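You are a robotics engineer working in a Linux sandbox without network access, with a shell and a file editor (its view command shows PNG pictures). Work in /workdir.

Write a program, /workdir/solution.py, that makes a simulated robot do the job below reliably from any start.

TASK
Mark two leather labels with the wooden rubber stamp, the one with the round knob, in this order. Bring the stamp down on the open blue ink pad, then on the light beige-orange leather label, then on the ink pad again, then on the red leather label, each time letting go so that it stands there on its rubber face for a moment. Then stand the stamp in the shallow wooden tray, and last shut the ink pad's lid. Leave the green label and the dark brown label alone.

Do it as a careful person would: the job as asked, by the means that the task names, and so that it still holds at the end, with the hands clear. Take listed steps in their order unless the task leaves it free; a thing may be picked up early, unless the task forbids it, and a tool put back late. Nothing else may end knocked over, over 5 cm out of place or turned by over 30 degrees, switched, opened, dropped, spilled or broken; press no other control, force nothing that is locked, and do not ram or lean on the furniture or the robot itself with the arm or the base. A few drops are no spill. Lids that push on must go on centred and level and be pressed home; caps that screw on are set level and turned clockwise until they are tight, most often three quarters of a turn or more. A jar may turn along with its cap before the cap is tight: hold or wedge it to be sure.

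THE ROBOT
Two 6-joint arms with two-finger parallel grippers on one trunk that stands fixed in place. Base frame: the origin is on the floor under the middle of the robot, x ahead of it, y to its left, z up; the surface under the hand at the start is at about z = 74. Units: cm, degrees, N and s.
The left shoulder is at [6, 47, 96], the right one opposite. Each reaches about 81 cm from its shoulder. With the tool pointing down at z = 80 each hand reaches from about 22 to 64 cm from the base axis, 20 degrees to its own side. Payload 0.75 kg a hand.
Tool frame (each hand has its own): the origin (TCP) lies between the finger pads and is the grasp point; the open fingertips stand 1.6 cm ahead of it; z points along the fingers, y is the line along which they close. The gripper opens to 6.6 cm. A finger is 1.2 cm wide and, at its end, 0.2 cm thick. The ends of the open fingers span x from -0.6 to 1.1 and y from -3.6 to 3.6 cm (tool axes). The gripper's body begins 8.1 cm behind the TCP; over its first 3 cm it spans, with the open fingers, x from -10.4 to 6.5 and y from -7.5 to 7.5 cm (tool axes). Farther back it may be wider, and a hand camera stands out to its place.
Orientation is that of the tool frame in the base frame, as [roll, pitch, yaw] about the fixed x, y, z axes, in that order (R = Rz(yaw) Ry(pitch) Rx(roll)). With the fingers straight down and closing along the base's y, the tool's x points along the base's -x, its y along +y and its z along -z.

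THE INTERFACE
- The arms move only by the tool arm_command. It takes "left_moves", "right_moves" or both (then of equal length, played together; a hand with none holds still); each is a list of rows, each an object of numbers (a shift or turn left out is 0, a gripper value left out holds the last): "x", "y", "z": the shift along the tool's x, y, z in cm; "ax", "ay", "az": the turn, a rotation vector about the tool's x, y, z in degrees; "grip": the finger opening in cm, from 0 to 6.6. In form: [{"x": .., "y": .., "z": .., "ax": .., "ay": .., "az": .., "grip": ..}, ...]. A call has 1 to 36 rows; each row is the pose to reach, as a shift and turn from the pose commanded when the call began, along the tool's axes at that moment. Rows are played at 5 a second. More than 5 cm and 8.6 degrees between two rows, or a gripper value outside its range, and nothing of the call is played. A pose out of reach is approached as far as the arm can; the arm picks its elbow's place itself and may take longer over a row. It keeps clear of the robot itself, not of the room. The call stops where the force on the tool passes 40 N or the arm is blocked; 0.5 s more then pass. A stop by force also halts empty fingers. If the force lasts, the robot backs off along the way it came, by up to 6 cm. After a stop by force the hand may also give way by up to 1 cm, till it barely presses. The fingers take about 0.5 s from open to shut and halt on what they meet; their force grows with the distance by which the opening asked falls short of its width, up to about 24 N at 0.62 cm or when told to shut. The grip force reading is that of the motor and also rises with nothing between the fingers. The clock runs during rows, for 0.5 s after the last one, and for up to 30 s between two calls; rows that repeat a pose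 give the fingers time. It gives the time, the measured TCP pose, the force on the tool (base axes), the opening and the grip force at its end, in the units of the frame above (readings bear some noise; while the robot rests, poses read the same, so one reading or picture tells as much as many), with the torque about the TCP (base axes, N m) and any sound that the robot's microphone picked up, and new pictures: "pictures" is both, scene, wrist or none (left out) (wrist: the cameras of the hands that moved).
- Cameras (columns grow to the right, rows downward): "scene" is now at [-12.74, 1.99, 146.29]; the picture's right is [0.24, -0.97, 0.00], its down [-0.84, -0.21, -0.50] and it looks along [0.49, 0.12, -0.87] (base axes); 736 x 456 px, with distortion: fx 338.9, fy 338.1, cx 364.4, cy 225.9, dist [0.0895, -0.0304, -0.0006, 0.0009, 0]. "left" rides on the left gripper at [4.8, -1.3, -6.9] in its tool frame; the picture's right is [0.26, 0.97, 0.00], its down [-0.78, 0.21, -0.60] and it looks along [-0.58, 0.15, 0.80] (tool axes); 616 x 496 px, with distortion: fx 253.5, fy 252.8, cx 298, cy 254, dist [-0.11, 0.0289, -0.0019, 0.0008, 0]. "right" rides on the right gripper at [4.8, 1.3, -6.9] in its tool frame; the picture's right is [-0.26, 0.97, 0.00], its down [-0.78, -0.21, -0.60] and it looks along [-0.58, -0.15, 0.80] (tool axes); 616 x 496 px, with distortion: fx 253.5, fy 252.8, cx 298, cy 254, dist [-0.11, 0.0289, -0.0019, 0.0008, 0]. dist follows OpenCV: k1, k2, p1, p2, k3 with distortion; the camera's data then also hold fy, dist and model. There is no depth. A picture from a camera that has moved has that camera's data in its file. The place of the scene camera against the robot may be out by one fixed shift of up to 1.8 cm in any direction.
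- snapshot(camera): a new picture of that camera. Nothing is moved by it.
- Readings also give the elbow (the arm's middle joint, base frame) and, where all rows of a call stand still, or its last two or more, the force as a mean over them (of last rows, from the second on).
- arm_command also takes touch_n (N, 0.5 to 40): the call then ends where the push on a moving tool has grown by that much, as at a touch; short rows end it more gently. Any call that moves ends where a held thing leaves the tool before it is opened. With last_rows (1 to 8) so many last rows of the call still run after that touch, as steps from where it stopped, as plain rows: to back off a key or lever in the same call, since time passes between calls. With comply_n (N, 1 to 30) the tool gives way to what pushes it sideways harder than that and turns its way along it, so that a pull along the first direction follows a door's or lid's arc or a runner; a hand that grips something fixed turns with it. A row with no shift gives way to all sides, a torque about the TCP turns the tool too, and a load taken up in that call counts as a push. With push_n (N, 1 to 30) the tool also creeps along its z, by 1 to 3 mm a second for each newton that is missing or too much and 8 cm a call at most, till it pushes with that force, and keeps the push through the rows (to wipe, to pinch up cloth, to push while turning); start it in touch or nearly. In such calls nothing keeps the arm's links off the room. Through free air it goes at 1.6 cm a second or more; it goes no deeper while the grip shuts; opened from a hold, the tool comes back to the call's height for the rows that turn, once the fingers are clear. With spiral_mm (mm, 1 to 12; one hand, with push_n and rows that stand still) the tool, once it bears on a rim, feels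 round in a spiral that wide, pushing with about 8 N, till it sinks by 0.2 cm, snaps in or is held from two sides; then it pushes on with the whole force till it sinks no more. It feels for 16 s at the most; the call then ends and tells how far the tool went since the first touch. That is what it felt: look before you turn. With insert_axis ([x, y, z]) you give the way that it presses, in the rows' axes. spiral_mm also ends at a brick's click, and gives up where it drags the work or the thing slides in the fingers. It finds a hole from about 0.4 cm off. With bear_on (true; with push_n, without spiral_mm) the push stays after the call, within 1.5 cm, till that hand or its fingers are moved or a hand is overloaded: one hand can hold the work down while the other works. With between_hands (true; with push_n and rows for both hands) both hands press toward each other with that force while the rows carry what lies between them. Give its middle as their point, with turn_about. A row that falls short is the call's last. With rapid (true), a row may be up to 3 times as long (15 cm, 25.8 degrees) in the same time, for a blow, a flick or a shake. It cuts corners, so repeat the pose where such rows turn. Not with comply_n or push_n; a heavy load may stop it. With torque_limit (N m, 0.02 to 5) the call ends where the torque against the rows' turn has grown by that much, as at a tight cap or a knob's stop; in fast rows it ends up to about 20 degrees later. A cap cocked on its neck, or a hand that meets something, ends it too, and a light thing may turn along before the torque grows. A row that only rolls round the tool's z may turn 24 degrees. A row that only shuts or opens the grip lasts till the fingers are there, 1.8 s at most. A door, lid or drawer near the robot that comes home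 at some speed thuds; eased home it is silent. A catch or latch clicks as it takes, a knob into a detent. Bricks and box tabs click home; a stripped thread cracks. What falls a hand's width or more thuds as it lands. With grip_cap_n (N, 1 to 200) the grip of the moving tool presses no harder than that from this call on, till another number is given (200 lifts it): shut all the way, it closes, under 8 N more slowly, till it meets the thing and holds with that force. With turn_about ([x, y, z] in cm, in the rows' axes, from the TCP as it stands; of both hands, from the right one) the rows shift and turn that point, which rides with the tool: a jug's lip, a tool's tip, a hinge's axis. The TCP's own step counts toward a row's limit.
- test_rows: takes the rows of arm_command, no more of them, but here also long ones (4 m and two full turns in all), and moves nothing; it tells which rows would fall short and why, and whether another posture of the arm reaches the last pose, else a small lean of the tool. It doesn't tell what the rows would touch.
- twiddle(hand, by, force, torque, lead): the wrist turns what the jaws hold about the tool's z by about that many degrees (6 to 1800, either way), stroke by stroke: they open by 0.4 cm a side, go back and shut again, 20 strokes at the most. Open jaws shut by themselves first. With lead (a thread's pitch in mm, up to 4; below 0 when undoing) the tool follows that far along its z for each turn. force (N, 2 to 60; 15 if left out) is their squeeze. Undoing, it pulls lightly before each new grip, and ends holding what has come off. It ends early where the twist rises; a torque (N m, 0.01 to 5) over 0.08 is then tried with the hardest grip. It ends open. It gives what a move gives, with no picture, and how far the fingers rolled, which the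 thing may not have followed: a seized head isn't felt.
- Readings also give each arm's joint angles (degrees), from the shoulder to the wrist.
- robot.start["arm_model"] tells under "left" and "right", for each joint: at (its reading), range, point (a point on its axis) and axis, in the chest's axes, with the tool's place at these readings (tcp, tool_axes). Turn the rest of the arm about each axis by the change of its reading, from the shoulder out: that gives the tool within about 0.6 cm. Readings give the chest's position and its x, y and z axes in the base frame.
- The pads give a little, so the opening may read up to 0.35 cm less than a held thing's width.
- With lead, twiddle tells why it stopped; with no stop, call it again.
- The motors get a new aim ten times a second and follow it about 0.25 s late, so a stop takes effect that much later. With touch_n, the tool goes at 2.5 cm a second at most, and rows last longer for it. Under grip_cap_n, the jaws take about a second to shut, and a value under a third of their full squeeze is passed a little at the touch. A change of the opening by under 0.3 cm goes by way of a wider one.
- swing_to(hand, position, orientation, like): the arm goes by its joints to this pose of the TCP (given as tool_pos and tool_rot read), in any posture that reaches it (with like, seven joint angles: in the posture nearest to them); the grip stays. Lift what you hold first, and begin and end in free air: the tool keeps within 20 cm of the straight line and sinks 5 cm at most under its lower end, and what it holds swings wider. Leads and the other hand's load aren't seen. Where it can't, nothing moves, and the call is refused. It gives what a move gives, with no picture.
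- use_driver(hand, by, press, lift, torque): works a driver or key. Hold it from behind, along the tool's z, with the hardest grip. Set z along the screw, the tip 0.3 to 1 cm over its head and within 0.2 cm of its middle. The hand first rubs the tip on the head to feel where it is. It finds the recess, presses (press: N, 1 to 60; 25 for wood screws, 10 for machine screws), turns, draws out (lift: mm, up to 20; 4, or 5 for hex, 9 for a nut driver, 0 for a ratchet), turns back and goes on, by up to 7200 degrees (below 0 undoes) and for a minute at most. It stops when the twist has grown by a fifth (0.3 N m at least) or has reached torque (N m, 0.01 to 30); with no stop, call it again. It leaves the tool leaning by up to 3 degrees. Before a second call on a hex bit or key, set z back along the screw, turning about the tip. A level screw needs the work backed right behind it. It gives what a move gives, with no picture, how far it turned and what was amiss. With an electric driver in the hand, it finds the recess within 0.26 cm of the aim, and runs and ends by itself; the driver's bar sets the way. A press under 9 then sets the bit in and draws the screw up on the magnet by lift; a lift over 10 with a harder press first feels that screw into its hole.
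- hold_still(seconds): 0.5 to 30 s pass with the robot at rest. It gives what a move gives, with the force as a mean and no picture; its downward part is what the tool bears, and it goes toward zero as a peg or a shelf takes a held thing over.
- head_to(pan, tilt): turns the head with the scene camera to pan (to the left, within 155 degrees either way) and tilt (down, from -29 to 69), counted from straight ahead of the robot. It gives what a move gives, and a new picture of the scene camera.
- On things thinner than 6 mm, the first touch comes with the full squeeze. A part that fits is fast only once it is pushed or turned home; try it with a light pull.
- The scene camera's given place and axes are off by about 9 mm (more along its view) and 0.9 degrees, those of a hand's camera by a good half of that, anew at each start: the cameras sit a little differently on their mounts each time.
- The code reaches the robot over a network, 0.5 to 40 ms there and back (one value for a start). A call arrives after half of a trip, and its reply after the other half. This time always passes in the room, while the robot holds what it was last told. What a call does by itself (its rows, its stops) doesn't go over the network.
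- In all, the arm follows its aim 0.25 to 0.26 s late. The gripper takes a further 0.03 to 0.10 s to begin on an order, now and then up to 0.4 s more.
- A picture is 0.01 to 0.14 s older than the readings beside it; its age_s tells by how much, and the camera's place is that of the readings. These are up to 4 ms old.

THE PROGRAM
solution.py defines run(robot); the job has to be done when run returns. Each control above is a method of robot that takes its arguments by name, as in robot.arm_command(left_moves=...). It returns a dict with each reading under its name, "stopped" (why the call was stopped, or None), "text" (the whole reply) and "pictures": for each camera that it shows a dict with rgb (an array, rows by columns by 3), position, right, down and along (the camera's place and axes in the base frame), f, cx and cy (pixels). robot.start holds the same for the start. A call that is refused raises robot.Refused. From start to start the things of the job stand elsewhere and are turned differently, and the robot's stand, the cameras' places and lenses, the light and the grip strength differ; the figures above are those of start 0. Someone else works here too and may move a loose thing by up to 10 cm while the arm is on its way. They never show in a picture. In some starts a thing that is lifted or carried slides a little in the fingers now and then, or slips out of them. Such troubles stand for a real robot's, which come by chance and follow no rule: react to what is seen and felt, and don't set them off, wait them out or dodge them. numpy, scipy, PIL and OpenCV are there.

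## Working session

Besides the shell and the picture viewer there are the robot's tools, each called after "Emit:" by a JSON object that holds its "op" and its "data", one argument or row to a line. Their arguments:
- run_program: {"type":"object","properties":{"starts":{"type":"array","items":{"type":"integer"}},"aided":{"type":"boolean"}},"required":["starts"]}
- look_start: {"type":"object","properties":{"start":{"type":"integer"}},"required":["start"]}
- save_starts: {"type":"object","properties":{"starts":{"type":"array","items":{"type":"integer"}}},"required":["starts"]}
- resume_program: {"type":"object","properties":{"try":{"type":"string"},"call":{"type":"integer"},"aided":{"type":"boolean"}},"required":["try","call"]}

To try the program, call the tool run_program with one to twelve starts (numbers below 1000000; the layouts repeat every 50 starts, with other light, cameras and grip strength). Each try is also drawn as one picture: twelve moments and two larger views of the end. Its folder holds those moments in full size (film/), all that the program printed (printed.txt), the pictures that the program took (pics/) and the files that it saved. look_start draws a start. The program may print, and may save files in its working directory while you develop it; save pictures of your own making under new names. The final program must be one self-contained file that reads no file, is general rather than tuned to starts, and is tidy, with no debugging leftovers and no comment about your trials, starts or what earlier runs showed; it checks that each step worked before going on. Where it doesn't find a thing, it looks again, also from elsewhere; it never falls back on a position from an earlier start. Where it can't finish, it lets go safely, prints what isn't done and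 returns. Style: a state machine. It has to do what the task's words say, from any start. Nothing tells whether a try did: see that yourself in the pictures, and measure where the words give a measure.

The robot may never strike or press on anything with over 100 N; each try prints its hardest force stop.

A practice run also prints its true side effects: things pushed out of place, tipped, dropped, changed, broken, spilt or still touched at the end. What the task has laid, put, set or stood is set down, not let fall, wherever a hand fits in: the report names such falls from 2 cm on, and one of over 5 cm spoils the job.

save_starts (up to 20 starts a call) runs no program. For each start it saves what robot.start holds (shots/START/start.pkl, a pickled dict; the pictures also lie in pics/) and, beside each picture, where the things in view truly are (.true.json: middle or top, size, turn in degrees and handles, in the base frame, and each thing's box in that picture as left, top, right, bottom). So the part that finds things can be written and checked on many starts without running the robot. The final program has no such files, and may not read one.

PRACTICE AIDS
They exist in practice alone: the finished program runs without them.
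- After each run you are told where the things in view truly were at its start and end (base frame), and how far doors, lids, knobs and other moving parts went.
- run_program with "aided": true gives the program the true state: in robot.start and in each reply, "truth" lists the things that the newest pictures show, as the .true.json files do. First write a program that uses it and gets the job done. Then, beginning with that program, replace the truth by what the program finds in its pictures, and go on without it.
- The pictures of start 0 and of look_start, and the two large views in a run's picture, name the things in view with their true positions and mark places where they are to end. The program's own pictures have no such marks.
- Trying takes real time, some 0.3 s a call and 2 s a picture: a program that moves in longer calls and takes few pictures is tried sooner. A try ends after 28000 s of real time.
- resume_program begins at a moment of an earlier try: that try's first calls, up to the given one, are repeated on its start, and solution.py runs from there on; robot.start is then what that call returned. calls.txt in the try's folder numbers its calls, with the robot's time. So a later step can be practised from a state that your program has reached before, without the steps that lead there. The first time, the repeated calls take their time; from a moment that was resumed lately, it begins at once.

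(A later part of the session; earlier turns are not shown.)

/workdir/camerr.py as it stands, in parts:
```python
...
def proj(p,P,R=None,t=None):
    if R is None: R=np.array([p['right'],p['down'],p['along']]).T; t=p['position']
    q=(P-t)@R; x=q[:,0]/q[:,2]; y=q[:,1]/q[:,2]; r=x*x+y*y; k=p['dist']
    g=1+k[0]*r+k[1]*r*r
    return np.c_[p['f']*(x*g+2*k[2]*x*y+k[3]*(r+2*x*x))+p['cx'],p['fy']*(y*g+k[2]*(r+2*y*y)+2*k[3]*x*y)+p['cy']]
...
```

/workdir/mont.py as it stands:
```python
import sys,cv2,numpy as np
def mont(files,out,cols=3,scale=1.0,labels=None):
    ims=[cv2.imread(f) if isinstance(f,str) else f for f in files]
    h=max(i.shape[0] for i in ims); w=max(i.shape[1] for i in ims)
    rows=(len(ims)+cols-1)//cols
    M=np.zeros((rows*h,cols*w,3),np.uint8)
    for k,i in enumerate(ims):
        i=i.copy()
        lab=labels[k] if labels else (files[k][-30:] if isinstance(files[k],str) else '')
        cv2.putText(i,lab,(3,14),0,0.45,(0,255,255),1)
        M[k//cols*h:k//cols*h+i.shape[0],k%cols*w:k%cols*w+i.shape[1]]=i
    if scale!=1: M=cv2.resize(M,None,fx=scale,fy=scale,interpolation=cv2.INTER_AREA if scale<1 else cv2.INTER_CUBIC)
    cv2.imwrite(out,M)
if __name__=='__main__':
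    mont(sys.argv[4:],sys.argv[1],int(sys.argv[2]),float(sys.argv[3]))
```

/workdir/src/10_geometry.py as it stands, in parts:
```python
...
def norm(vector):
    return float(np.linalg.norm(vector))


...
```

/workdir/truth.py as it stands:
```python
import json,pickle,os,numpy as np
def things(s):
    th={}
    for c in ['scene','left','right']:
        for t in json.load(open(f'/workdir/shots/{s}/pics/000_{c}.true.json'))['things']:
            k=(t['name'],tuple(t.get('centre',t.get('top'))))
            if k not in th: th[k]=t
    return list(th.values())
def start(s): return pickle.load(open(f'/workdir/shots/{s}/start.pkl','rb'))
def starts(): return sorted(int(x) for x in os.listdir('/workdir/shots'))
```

```bash
cd /workdir; cat $(ls -d runs/* | tail -1)/printed.txt | sed 's/  */ /g; s/array//; s/lid 115.0 .35.3, -0.8, 74.6.//' | head -52
```

```text
2 right [ 26.7 -18.3 84.1] err [0.19 0.1 0.47] [ 0.52 -0.48 -0.34] Fz -6.0 stamp (([-0.19, -0.1 , -4.47]), 74.0, 0, 19.0) 
3 right [ 26.7 -18.3 84.1] err [ 0.06 0. -0.03] [ 0.29 -0.45 0.48] Fz 1.4 stamp (([-0.06, 0. , -3.97]), 74.0, 0, 19.0) 
4 right [ 26.7 -18.3 80.1] err [ 0.01 -0.08 -0.1 ] [ 0.02 -0.14 -0.3 ] Fz 6.0 stamp (([-0.01, 0.08, 0.1 ]), 74.0, 0, 19.0) 
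grip 2.74 31.1 ([26.9, -18.5, 77.9], 1, 18.0)
7 right [ 26.7 -18.3 86.1] err [0. 0.08 0.01] [-0.24 0.18 0.21] Fz -9.8 stamp (([ 0.3 , -0.18, 0.09]), 80.1, 1, 19.0) 
8 right [35.3 -0.8 86.4] err [-0.16 -0.11 -0.28] [-0.34 0.21 0.19] Fz -0.8 stamp (([ 0.36, -0.19, 0.08]), 80.1, 0, 22.0) 
9 down right [35.3 -0.8 83.4] err [-0.04 0.02 -0.16] [-0.39 0.13 0.27] Fz 4.7 stamp (([ 0.34, -0.12, 0.16]), 77.3, 0, 22.0) 
10 down right [35.3 -0.8 82.4] err [ 0.06 -0.02 -0.07] [ 0.22 -0.02 -0.09] Fz 5.5 stamp (([ 0.34, -0.08, 0.17]), 76.3, 1, 22.0) 
11 down right [35.3 -0.8 81.9] err [ 0.01 -0.06 -0.07] [-0.03 0.14 0.11] Fz 3.0 stamp (([ 0.29, -0.14, 0.17]), 75.9, 0, 22.0) 
12 down right [35.3 -0.8 81.4] err [0.1 0.06 0.12] [ 0.17 -0.11 0.19] Fz 4.4 stamp (([ 0.3 , -0.16, 0.08]), 75.5, 1, 22.0) 
13 down right [35.3 -0.8 80.9] err [0.12 0.1 0.35] [ 0.34 -0.21 0.19] Fz 7.1 stamp (([ 0.28, -0.1 , 0.15]), 75.3, 1, 22.0) 
14 down right [35.3 -0.8 80.4] err [0.21 0.22 0.84] [ 0.76 -0.48 0.19] Fz 10.7 stamp (([ 0.29, -0.12, 0.16]), 75.3, 0, 22.0) 
15 down right [35.3 -0.8 79.9] err [0.3 0.38 1.32] [ 1.18 -0.75 0.29] Fz 15.0 stamp (([ 0.3 , -0.18, 0.18]), 75.3, 0, 22.0) 
grip 6.59 0.1 ([35.9, -0.5, 79.2], 0, 22.0)
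19 right [35.3 -0.8 88.4] err [ 0.09 0.04 -0.48] [-0.22 0.02 0.37] Fz -8.7 stamp (([ 0.51, 0.26, -6.52]), 75.3, 0, 22.0) 
20 right [ 30 -15 88] err [0. 0.05 0.41] [ 0.48 -0.36 -0.12] Fz -2.4 stamp (([ 5.9 , 14.45, -7.01]), 75.3, 0, 22.0) 
21 left [35.3 -0.8 89.4] err [ 0.04 0.08 -0.12] [ 0.15 -0.25 0.04] Fz -0.6 stamp (([ 0.56, 0.22, -7.88]), 75.3, 0, 22.0) 
22 left [35.9 -0.5 84.4] err [0.16 0.06 0.14] [ 0.02 -0.22 -0.16] Fz 5.6 stamp (([-0.16, -0.06, -3.14]), 75.3, 0, 22.0) 
23 left [35.9 -0.5 81.4] err [ 0.08 0.05 -0.07] [-0.06 -0.27 -0.06] Fz 5.2 stamp (([-0.08, -0.05, 0.07]), 75.3, 0, 22.0) 
grip 2.79 30.9 ([35.6, -0.7, 79.2], 0, 22.0)
26 left [35.9 -0.5 91.4] err [ 0.02 0.1 -0.63] [0.83 0.18 0.05] Fz -9.5 stamp (([-0.32, -0.3 , 0.13]), 84.8, 1, 23.0) 
27 left [42.2 12.1 91.45] err [-0.06 -0.17 0.25] [-0.56 -0.01 -0.13] Fz -0.4 stamp (([-0.24, -0.23, 0. ]), 85.6, 1, 36.0) 
28 left [42.2 12.1 91.45] err [-0.11 -0.12 -0.02] [-0.4 0.29 0.25] Fz -2.7 stamp (([-0.09, -0.08, -0.03]), 85.3, 1, -9.0) 
29 left [42.2 12.1 91.45] err [ 0.01 -0.1 0.01] [-0.08 0.06 0.1 ] Fz -4.3 stamp (([ 0.09, -0.2 , -0.16]), 85.1, 2, -49.0) 
31 left [42.2 12.1 91.45] err [ 0.01 0.01 -0.06] [0.2 0.2 0.13] Fz -3.3 stamp (([-0.41, -0.51, 0.01]), 85.2, 2, 80.0) 
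32 left [42.2 12.1 85.45] err [-0.02 0.11 0.02] [0.14 0.14 0.24] Fz 4.5 stamp (([-0.28, -0.31, 0.03]), 79.4, 0, 37.0) 
33 down left [42.2 12.1 82.45] err [0.04 0.03 0.06] [-0.07 -0.21 -0.24] Fz 5.8 stamp (([-0.34, -0.33, -0.01]), 76.4, 0, 36.0) 
34 down left [42.2 12.1 81.45] err [0.07 0. 0.09] [-0.07 -0.21 -0.24] Fz 6.2 stamp (([-0.37, -0.3 , 0.06]), 75.5, 1, 36.0) 
35 down left [42.2 12.1 80.95] err [-0.1 0.1 -0.14] [0.28 0.29 0.34] Fz 4.2 stamp (([-0.3 , -0.3 , -0.01]), 74.7, 0, 37.0) 
36 down left [42.2 12.1 80.45] err [-0.09 0.03 -0.06] [ 0.35 0.22 -0.14] Fz 5.6 stamp (([-0.31, -0.23, 0.01]), 74.3, 0, 36.0) 
37 down left [42.2 12.1 79.95] err [ 0.13 -0.16 0.44] [-0.28 -0.43 -0.14] Fz 9.2 stamp (([-0.33, -0.24, 0.01]), 74.3, 1, 36.0) 
38 down left [42.2 12.1 79.45] err [ 0.25 -0.24 0.91] [-0.55 -0.72 -0.14] Fz 15.1 stamp (([-0.35, -0.36, 0.04]), 74.3, 0, 36.0) 
39 down left [42.2 12.1 78.95] err [ 0.48 -0.47 1.4 ] [-1.32 -1.51 -0.14] Fz 18.3 stamp (([-0.38, -0.33, 0.05]), 74.3, 0, 36.0) 
grip 6.59 0.0 ([42.3, 11.3, 78.2], 0, 36.0)
grip 2.77 31.0 ([42.3, 11.3, 78.3], 0, 36.0)
45 left [42.2 12.1 85.45] err [ 0.17 -0.06 0.3 ] [-0.08 -0.34 0.23] Fz -4.4 stamp (([-0.37, -0.24, 0.05]), 79.5, 13, 37.0) 
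46 left [38. 35. 85.1] err [-0.04 -0.15 0.29] [-0.67 -0.39 -0.54] Fz -6.7 stamp (([-0.36, -0.15, 0.01]), 79.3, 2, 60.0) 
47 down left [38. 35. 82.1] err [ 0.02 -0.19 0.01] [-0.51 -0.23 -0.82] Fz 5.7 stamp (([-0.32, -0.11, -0.01]), 75.9, 2, 59.0) 
48 down left [38. 35. 81.1] err [-0.01 -0.1 -0.03] [-0. 0. -0.65] Fz 7.0 stamp (([-0.39, -0.2 , 0.03]), 74.9, 2, 60.0) 
49 down left [38. 35. 80.6] err [-0.02 -0.08 0.02] [ 0.04 0.09 -0.35] Fz 6.9 stamp (([-0.38, -0.12, -0.02]), 74.5, 2, 60.0) 
50 down left [38. 35. 80.1] err [ 0.05 -0.06 0.01] [-0.03 -0.09 0.15] Fz 9.2 stamp (([-0.35, -0.14, -0.01]), 74.0, 2, 60.0) 
51 down left [38. 35. 79.6] err [ 0.21 -0.14 0.48] [-0.53 -0.87 0.11] Fz 16.8 stamp (([-0.31, -0.16, 0.02]), 74.0, 1, 60.0) 
52 down left [38. 35. 79.1] err [ 0.48 -0.24 0.94] [-0.59 -1.59 0.15] Fz 21.7 stamp (([-0.38, -0.16, 0.06]), 74.0, 0, 60.0) 
53 down left [38. 35. 78.6] err [ 0.73 -0.39 1.43] [-1.19 -2.33 -0.21] Fz 30.6 stamp (([-0.33, -0.21, 0.07]), 74.0, 1, 60.0) 
grip 6.57 0.1 ([38.4, 34.5, 77.9], 0, 60.0)
56 left [38. 35. 88.1] err [-0.07 0.07 0.04] [-0.14 -0.37 0.15] Fz -10.2 stamp (([ 0.47, -0.57, -8.04]), 74.0, 0, 60.0) 
57 left [42.2 12.1 81.45] err [0.02 0.17 0.02] [ 0.43 -0.13 0.24] Fz 1.8 stamp (([-3.82, 22.23, -1.37]), 74.0, 0, 60.0) 
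grip 0.0 23.8 ([38.4, 34.5, 77.9], 0, 60.0)
60 left [29.04 6.7 87.2 ] err [ 0.17 0.14 -0.51] [ 0.9 -0.17 0.03] Fz -2.8 stamp (([ 9.19, 27.66, -6.59]), 74.0, 0, 60.0) 
61 left [29.04 6.7 82.2 ] err [ 0.06 0.11 -0.05] [ 0.15 -0.26 0.18] Fz 5.7 stamp (([ 9.3 , 27.69, -2.05]), 74.0, 0, 60.0) 
62 lid125 left [30.69 4.74 81.71] err [ 0. -0.06 0.1 ] [ 0.27 -0.07 -0.07] Fz 4.0 stamp (([ 7.71, 29.82, -1.71]), 74.0, 0, 60.0) lid 115.0 [36.4, -2.2, 74.6]
63 lid117 left [31.15 4.19 82.15] err [-0.08 -0.05 -0.04] [ 0.1 -0.17 -0.11] Fz 1.2 stamp (([ 7.33, 30.36, -2.01]), 74.0, 0, 60.0) lid 110.7 [36.5, -2.2, 74.6]
```

```bash
cd /workdir; cat > lp.py <<'E'
import sys,pickle,cv2,glob
from mont import mont
run=glob.glob(f'/workdir/runs/{int(sys.argv[1]):03d}_*')[0]
L=pickle.load(open(run+'/log.pkl','rb'))
ims=[];lab=[]
for i in map(int,sys.argv[4:]):
    for c,p in L[i][2]['pictures'].items():
        I=p['rgb'][...,::-1]
        ims.append((I if c=='scene' else I[::-1,::-1]).copy()); lab.append(f'{i} {c}')
mont(ims,'view/a.png',int(sys.argv[2]),float(sys.argv[3]),lab)
E
python3 lp.py 7 3 0.8 8 19 32 42 57 71 76 77 78
```

```text
(no output)
```

View /workdir/view/a.png

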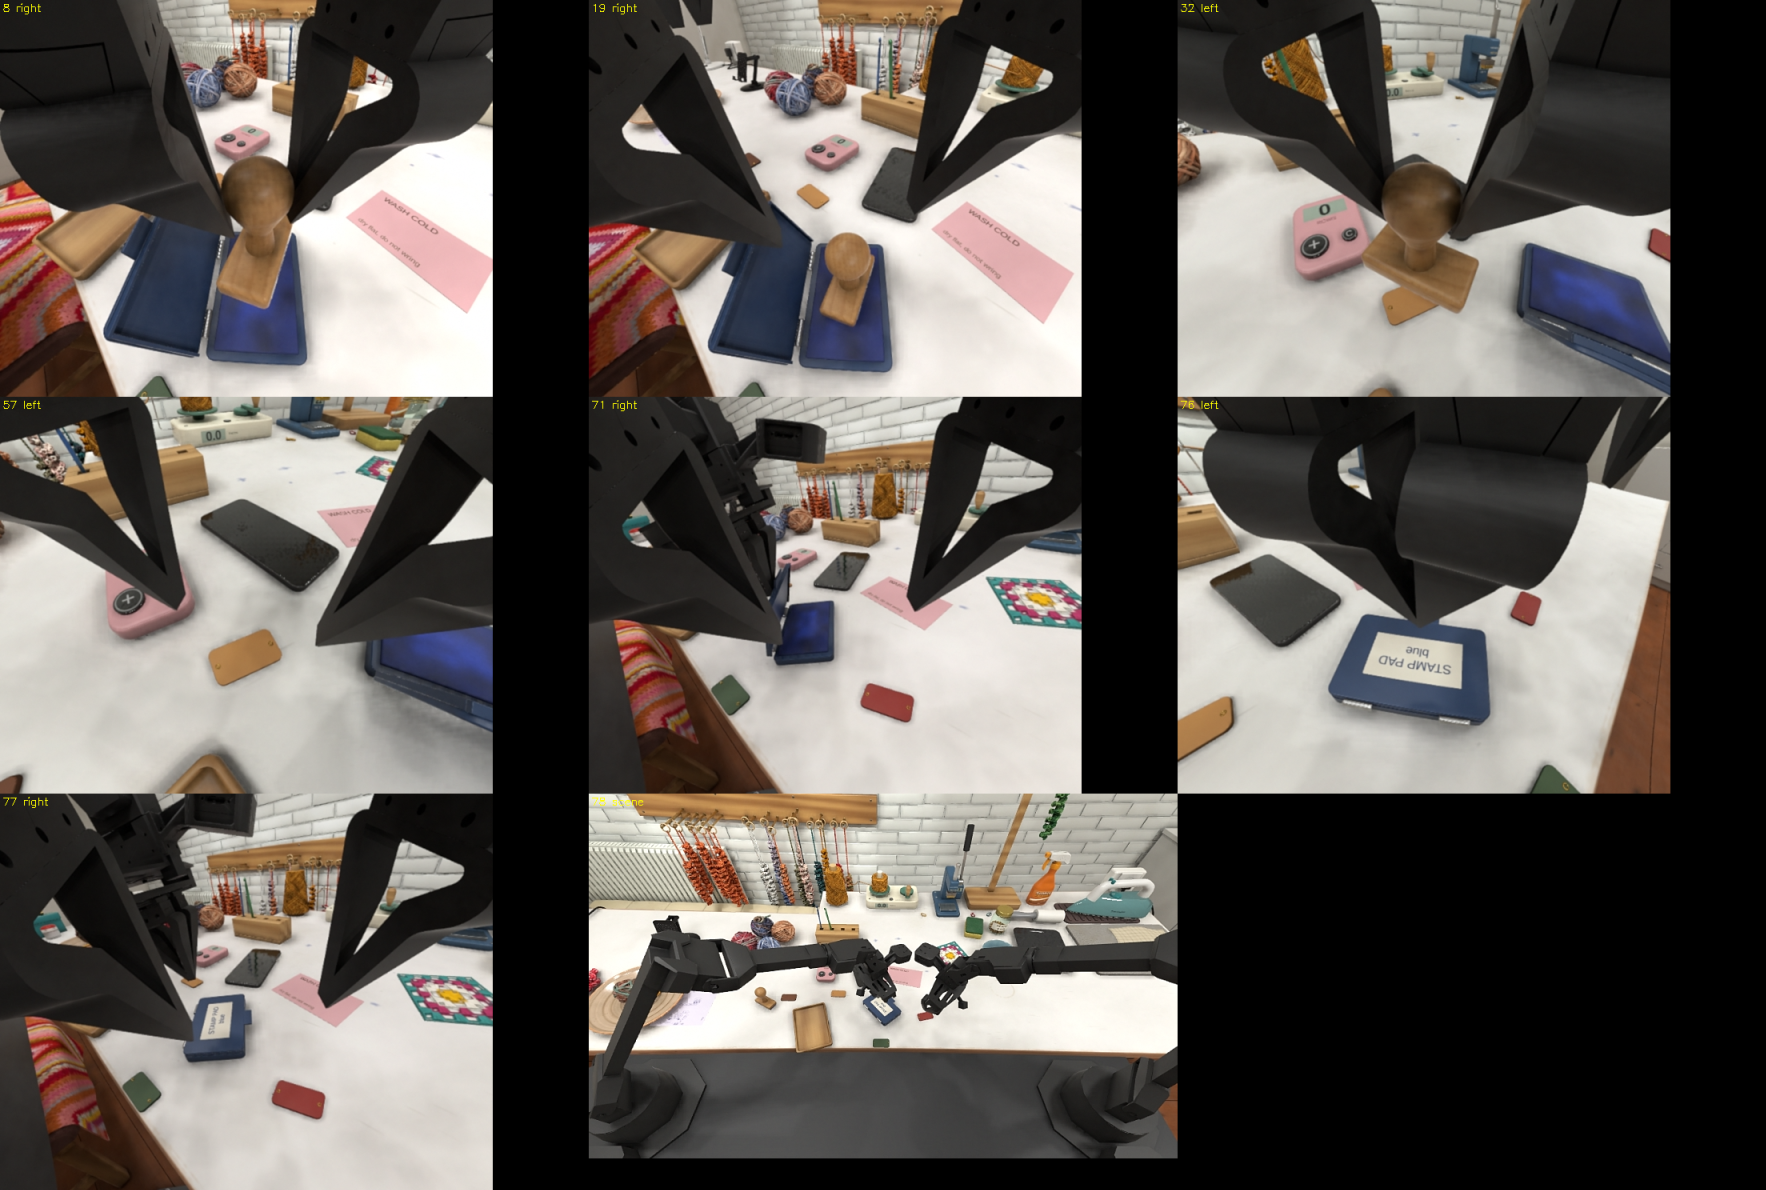

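```bash
cd /workdir; cat > colstat.py <<'E'
from truth import *
from camerr import proj
import cv2
from mont import mont
rows=[]
for s in starts():
    d=start(s)
    for c in['scene','left','right']:
        p=d['pictures'][c]; I=p['rgb'].astype(np.float32)
        G=np.array([[x,y,74] for x in np.arange(32,55,1.) for y in np.arange(-25,38,1.)])
        G=G[(G-p['position'])@p['along']>8]
        u=proj(p,G).round().astype(int); ok=(u[:,0]>=0)&(u[:,0]<I.shape[1])&(u[:,1]>=0)&(u[:,1]<I.shape[0]); u=u[ok]
        if len(u)<100: continue
        v=I[u[:,1],u[:,0]]; m=v.min(1); v=v[m>=np.percentile(m,90)*.8]; w=np.median(v,0)
        dark=np.median(I[I.max(2)<60],0)
        rows.append((s,c,w,(v.max(1)>=254).mean(),dark))
for c in['scene','left','right']:
    W=np.array([r[2] for r in rows if r[1]==c]); print(c,W.min(0),W.max(0),np.percentile(W[:,0]/W[:,1],[0,50,100]).round(2).tolist(),np.percentile(W[:,2]/W[:,1],[0,50,100]).round(2).tolist(),np.percentile([r[3] for r in rows if r[1]==c],[50,90,100]).round(2).tolist())
    W=np.array([r[4] for r in rows if r[1]==c]); print('  dark',W.min(0),W.max(0))
ims=[]
for s in starts():
    p=start(s)['pictures']['scene']
    Y,X=np.meshgrid(np.arange(48,-30,-.2),np.arange(68,18,-.2))
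    u=proj(p,np.c_[X.ravel(),Y.ravel(),np.full(X.size,74.)]).astype(np.float32).reshape(*X.shape,2)
    ims.append(cv2.remap(p['rgb'][...,::-1],u[...,0],u[...,1],cv2.INTER_CUBIC))
mont(ims[3:33],'view/a.png',5,1,[str(s) for s in starts()[3:33]])
E
python3 colstat.py
```

```text
scene [180.5 179.  168. ] [254. 249. 242.] [0.95, 1.03, 1.11] [0.89, 0.95, 1.01] [0.0, 0.06, 0.53]
  dark [34. 31. 26.] [49. 47. 46.]
left [166. 158. 146.] [255. 254. 250.] [0.98, 1.03, 1.13] [0.92, 0.95, 0.99] [0.0, 0.09, 0.77]
  dark [26. 24. 21.] [44. 42. 39.]
right [186. 193. 182.] [255. 255. 255.] [0.93, 1.02, 1.07] [0.93, 0.96, 1.0] [0.0, 0.21, 0.93]
  dark [26. 25. 23.] [51. 50. 47.]
```

View /workdir/view/a.png

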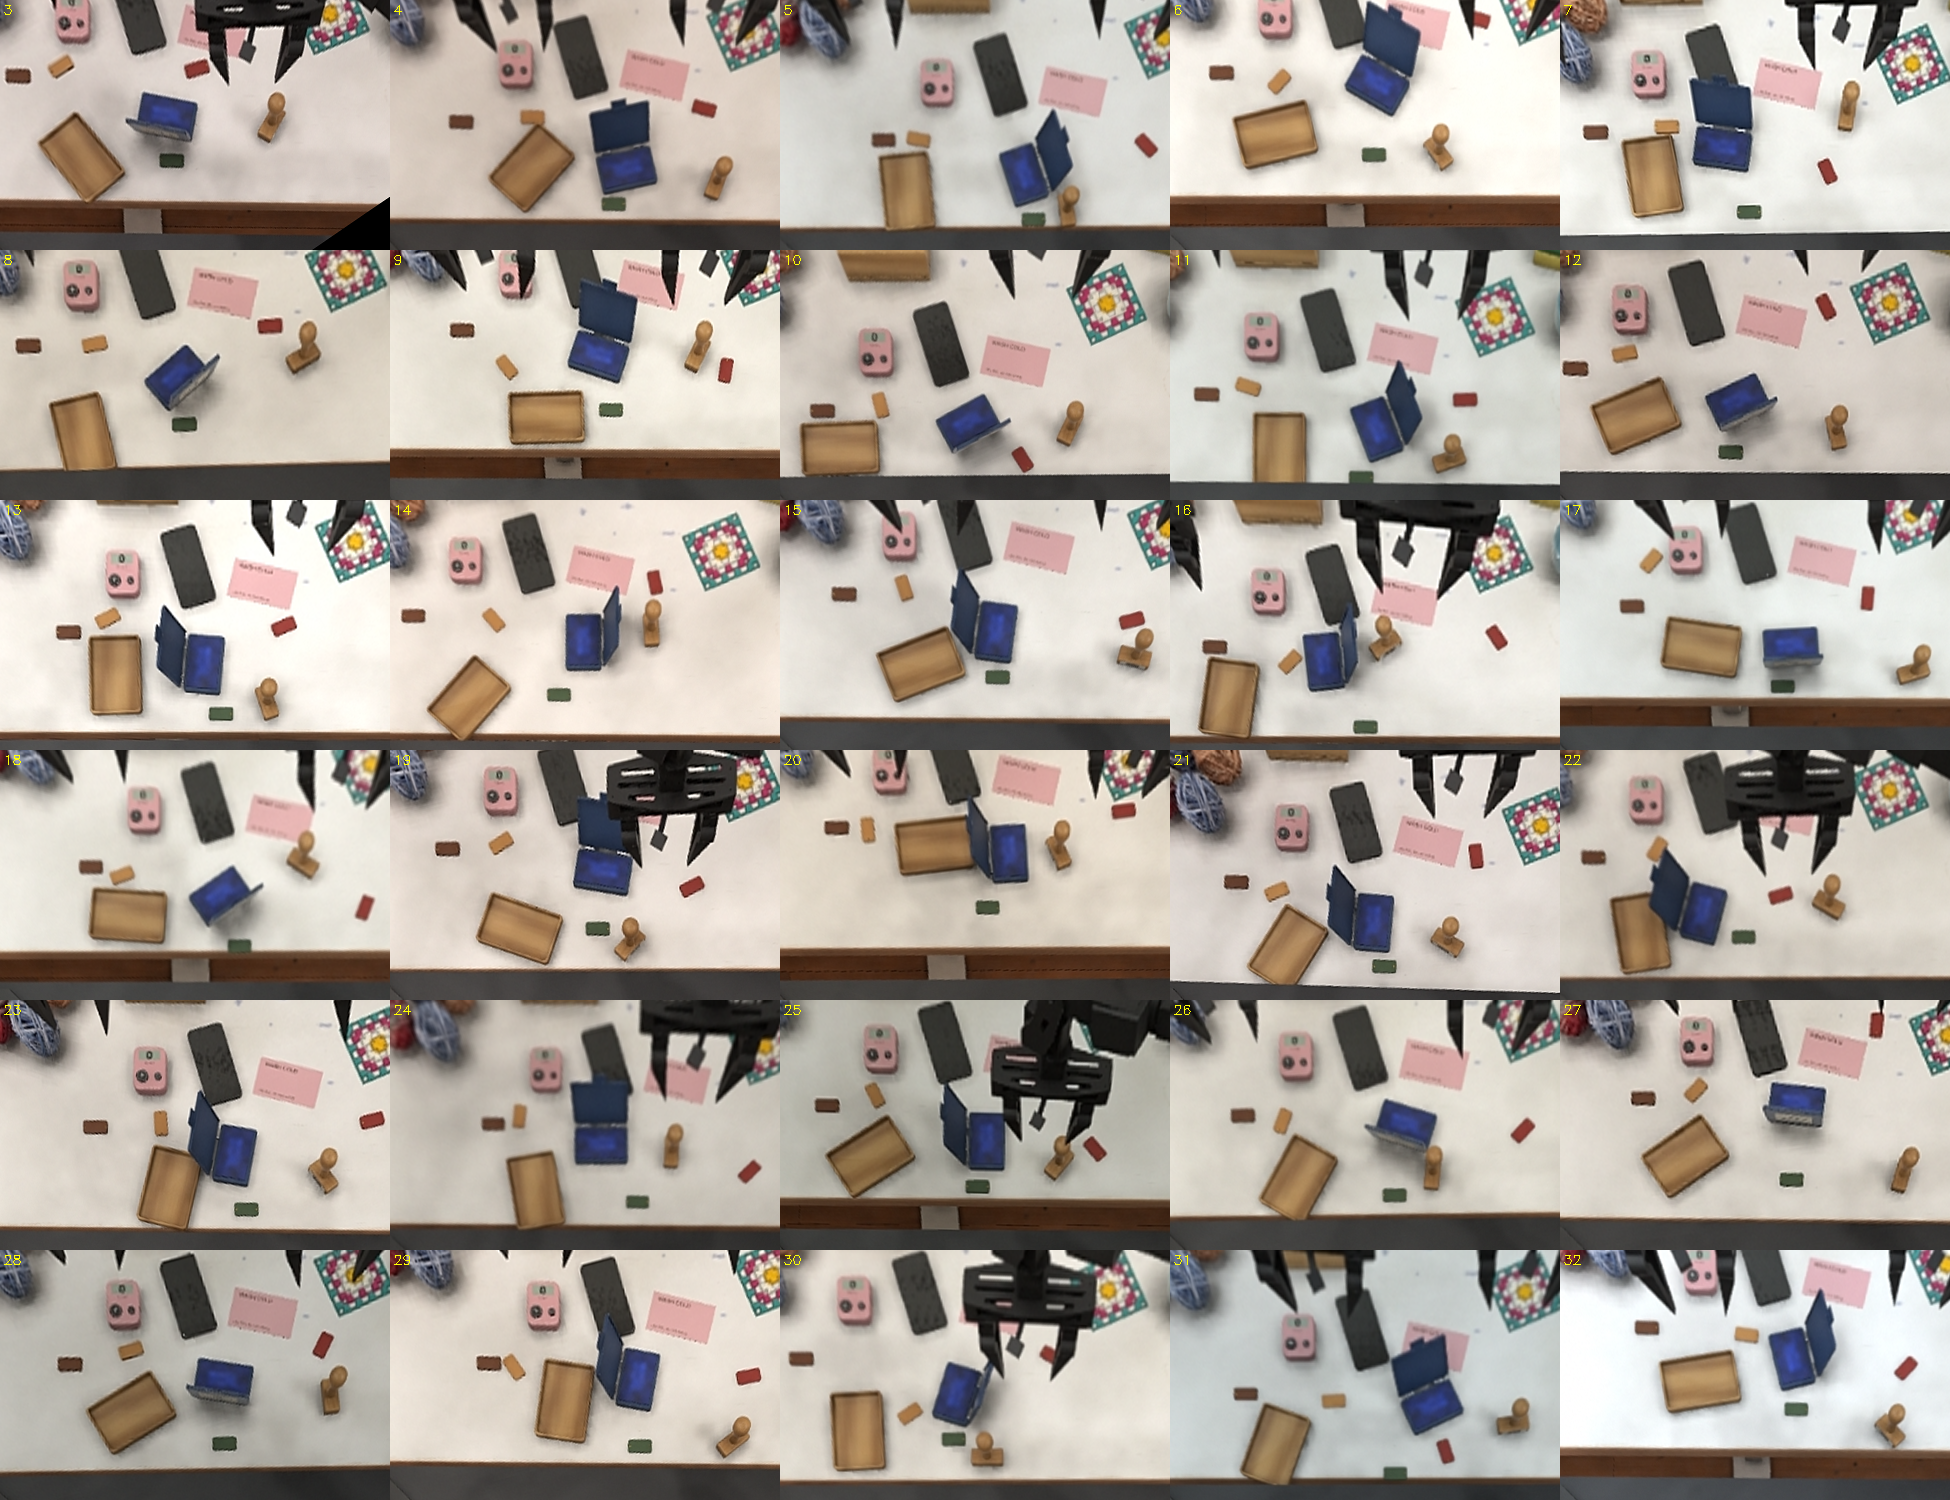

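```bash
cd /workdir; cat >> truth.py <<'E'
def named(T):
    """truth list -> dict by my names (labels told apart by where they lie; dev only)"""
    o={}
    for t in T:
        if 'centre' not in t: continue
        n={'rubber stamp':'stamp','ink pad':'pad','label tray':'tray','ink pad lid':'lid','row counter':'counter'}.get(t['name'])
        if n: o[n]=t
    L=[t for t in T if t['name']=='leather label']
    c=o.get('counter')
    for t in L:
        d=np.subtract(t['centre'],c['centre'])[:2] if c else np.array([99,99])
        if np.abs(d-[-10.5,11]).max()<.3: o['brown']=t
        elif np.abs(d-[-26.5,-19]).max()<.3: o['green']=t
        elif 'pad' in o: o['beige' if t['centre'][1]>o['pad']['centre'][1] else 'red']=t
    return o
E
cat > colstat2.py <<'E'
from truth import *
from camerr import proj
import cv2
S={}
for s in starts():
    d=start(s); N=named(things(s))
    for c in['scene','left','right']:
        p=d['pictures'][c]; I=p['rgb'].astype(np.float32)
        G=np.array([[x,y,74] for x in np.arange(32,55,1.) for y in np.arange(-25,38,1.)])
        G=G[(G-p['position'])@p['along']>8]
        u=proj(p,G).round().astype(int); ok=(u[:,0]>=0)&(u[:,0]<I.shape[1])&(u[:,1]>=0)&(u[:,1]<I.shape[0]); u=u[ok]
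        if len(u)<100: continue
        v=I[u[:,1],u[:,0]]; m=v.min(1); v=v[m>=np.percentile(m,90)*.8]; w=np.median(v,0)
        H=cv2.cvtColor(I/w,cv2.COLOR_RGB2HSV); H[...,0]=(H[...,0]+60)%360-60
        M=cv2.erode(((H[...,1]>.25)&(H[...,2]>.12)).astype(np.uint8),np.ones((3,3)))
        n,lab,st,cen=cv2.connectedComponentsWithStats(M)
        S.setdefault((c=='scene','finger'),[]).append(np.percentile(H[380:450,10:60].reshape(-1,3),[5,50,95],0)) if c=='left' else 0
        for k,t in N.items():
            if k=='lid':continue
            q=proj(p,np.array([t['centre']]))[0]; sc=p['f']/np.linalg.norm(t['centre']-p['position'])
            dd=np.linalg.norm(cen-q,axis=1)+1e3*(st[:,4]<20); j=dd.argmin()
            a=st[j,4]/sc**2
            if dd[j]<2.5*sc and (t['size'][0]>5 or 3<a<30): S.setdefault((c=='scene',k),[]).append(np.percentile(H[lab==j],[5,50,95],0))
np.set_printoptions(precision=2,suppress=True)
for k in sorted(S):
    a=np.array(S[k]); print(k,len(a))
    for i,n in enumerate('HSV'): print('    ',n,'p5',np.percentile(a[:,0,i],[5,50]),'med',np.percentile(a[:,1,i],[0,5,50,95,100]),'p95',np.percentile(a[:,2,i],[50,95]))
E
python3 colstat2.py
```

```text
(False, 'beige') 38
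     H p5 [28.93 29.74] med [29.64 29.96 30.74 31.64 32.93] p95 [31.56 32.66]
     S p5 [0.45 0.48] med [0.49 0.53 0.54 0.55 0.55] p95 [0.55 0.56]
     V p5 [0.66 0.75] med [0.73 0.76 0.81 0.85 0.86] p95 [0.83 0.88]
(False, 'brown') 30
     H p5 [16.62 17.35] med [17.98 18.19 18.81 19.63 20.29] p95 [22.61 24.18]
     S p5 [0.4  0.42] med [0.43 0.44 0.46 0.48 0.48] p95 [0.49 0.51]
     V p5 [0.43 0.47] med [0.44 0.45 0.49 0.52 0.52] p95 [0.5  0.53]
(False, 'counter') 5
     H p5 [-14.93  -7.93] med [-3.25  5.79 47.43 59.42 60.  ] p95 [240.   258.17]
     S p5 [0. 0.] med [0.02 0.02 0.02 0.22 0.27] p95 [0.24 0.28]
     V p5 [0.08 0.1 ] med [0.55 0.6  0.86 0.87 0.88] p95 [1.06 1.12]
(False, 'finger') 38
     H p5 [-22.33  -0.23] med [27.49 27.79 32.41 44.11 60.  ] p95 [ 71.88 240.8 ]
     S p5 [0.02 0.04] med [0.04 0.05 0.1  0.18 0.21] p95 [0.24 0.49]
     V p5 [0.01 0.04] med [0.04 0.06 0.14 0.16 0.17] p95 [0.17 0.19]
(False, 'pad') 39
     H p5 [218.61 221.14] med [ 30.55 225.79 231.35 231.79 231.92] p95 [233.16 233.57]
     S p5 [0.31 0.34] med [0.42 0.44 0.49 0.51 0.54] p95 [0.62 0.63]
     V p5 [0.31 0.38] med [0.41 0.44 0.49 0.56 0.76] p95 [0.71 0.78]
(False, 'red') 36
     H p5 [1.62 2.38] med [2.16 2.75 3.26 3.82 4.14] p95 [6.99 9.81]
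     S p5 [0.51 0.54] med [0.55 0.56 0.58 0.6  0.61] p95 [0.6  0.62]
     V p5 [0.5  0.59] med [0.54 0.61 0.64 0.67 0.82] p95 [0.65 0.68]
(False, 'stamp') 34
     H p5 [28.21 28.68] med [29.75 29.94 30.47 31.29 32.16] p95 [32.08 32.95]
     S p5 [0.39 0.42] med [0.46 0.48 0.49 0.5  0.5 ] p95 [0.54 0.56]
     V p5 [0.47 0.53] med [0.58 0.62 0.69 0.72 0.89] p95 [0.79 0.84]
(False, 'tray') 15
     H p5 [28.34 28.67] med [30.71 30.73 30.98 32.15 32.45] p95 [33.5  34.64]
     S p5 [0.38 0.4 ] med [0.4  0.41 0.43 0.45 0.45] p95 [0.56 0.58]
     V p5 [0.42 0.45] med [0.65 0.67 0.7  0.74 0.76] p95 [0.81 0.86]
(True, 'beige') 29
     H p5 [28.9  29.46] med [29.72 29.83 30.45 31.03 31.18] p95 [31.03 31.64]
     S p5 [0.44 0.48] med [0.52 0.52 0.54 0.55 0.55] p95 [0.55 0.56]
     V p5 [0.7  0.73] med [0.74 0.75 0.78 0.82 0.82] p95 [0.81 0.83]
(True, 'brown') 30
     H p5 [17.14 17.71] med [18.02 18.29 19.15 19.64 19.79] p95 [21.31 22.83]
     S p5 [0.41 0.44] med [0.46 0.46 0.48 0.49 0.49] p95 [0.5  0.52]
     V p5 [0.41 0.44] med [0.43 0.44 0.47 0.49 0.51] p95 [0.48 0.5 ]
(True, 'pad') 30
     H p5 [221.77 223.67] med [158.75 230.37 231.08 231.4  231.46] p95 [232.69 233.29]
     S p5 [0.37 0.41] med [0.03 0.51 0.52 0.54 0.55] p95 [0.64 0.65]
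     V p5 [0.32 0.38] med [0.37 0.44 0.48 0.52 0.56] p95 [0.71 0.76]
(True, 'red') 31
     H p5 [2.22 2.6 ] med [2.67 3.01 3.6  4.02 4.23] p95 [5.29 7.18]
     S p5 [0.53 0.56] med [0.53 0.58 0.59 0.61 0.62] p95 [0.61 0.63]
     V p5 [0.51 0.58] med [0.54 0.57 0.63 0.65 0.65] p95 [0.65 0.67]
(True, 'stamp') 31
     H p5 [28.04 28.59] med [29.69 29.88 30.26 30.68 30.9 ] p95 [31.69 32.23]
     S p5 [0.39 0.42] med [0.48 0.48 0.49 0.5  0.51] p95 [0.56 0.6 ]
     V p5 [0.42 0.46] med [0.59 0.6  0.64 0.67 0.69] p95 [0.79 0.83]
(True, 'tray') 26
     H p5 [28.6 29. ] med [30.39 30.78 31.12 31.54 32.24] p95 [33.66 34.08]
     S p5 [0.4  0.41] med [0.43 0.43 0.45 0.47 0.47] p95 [0.55 0.59]
     V p5 [0.41 0.46] med [0.63 0.65 0.68 0.72 0.73] p95 [0.79 0.84]
```

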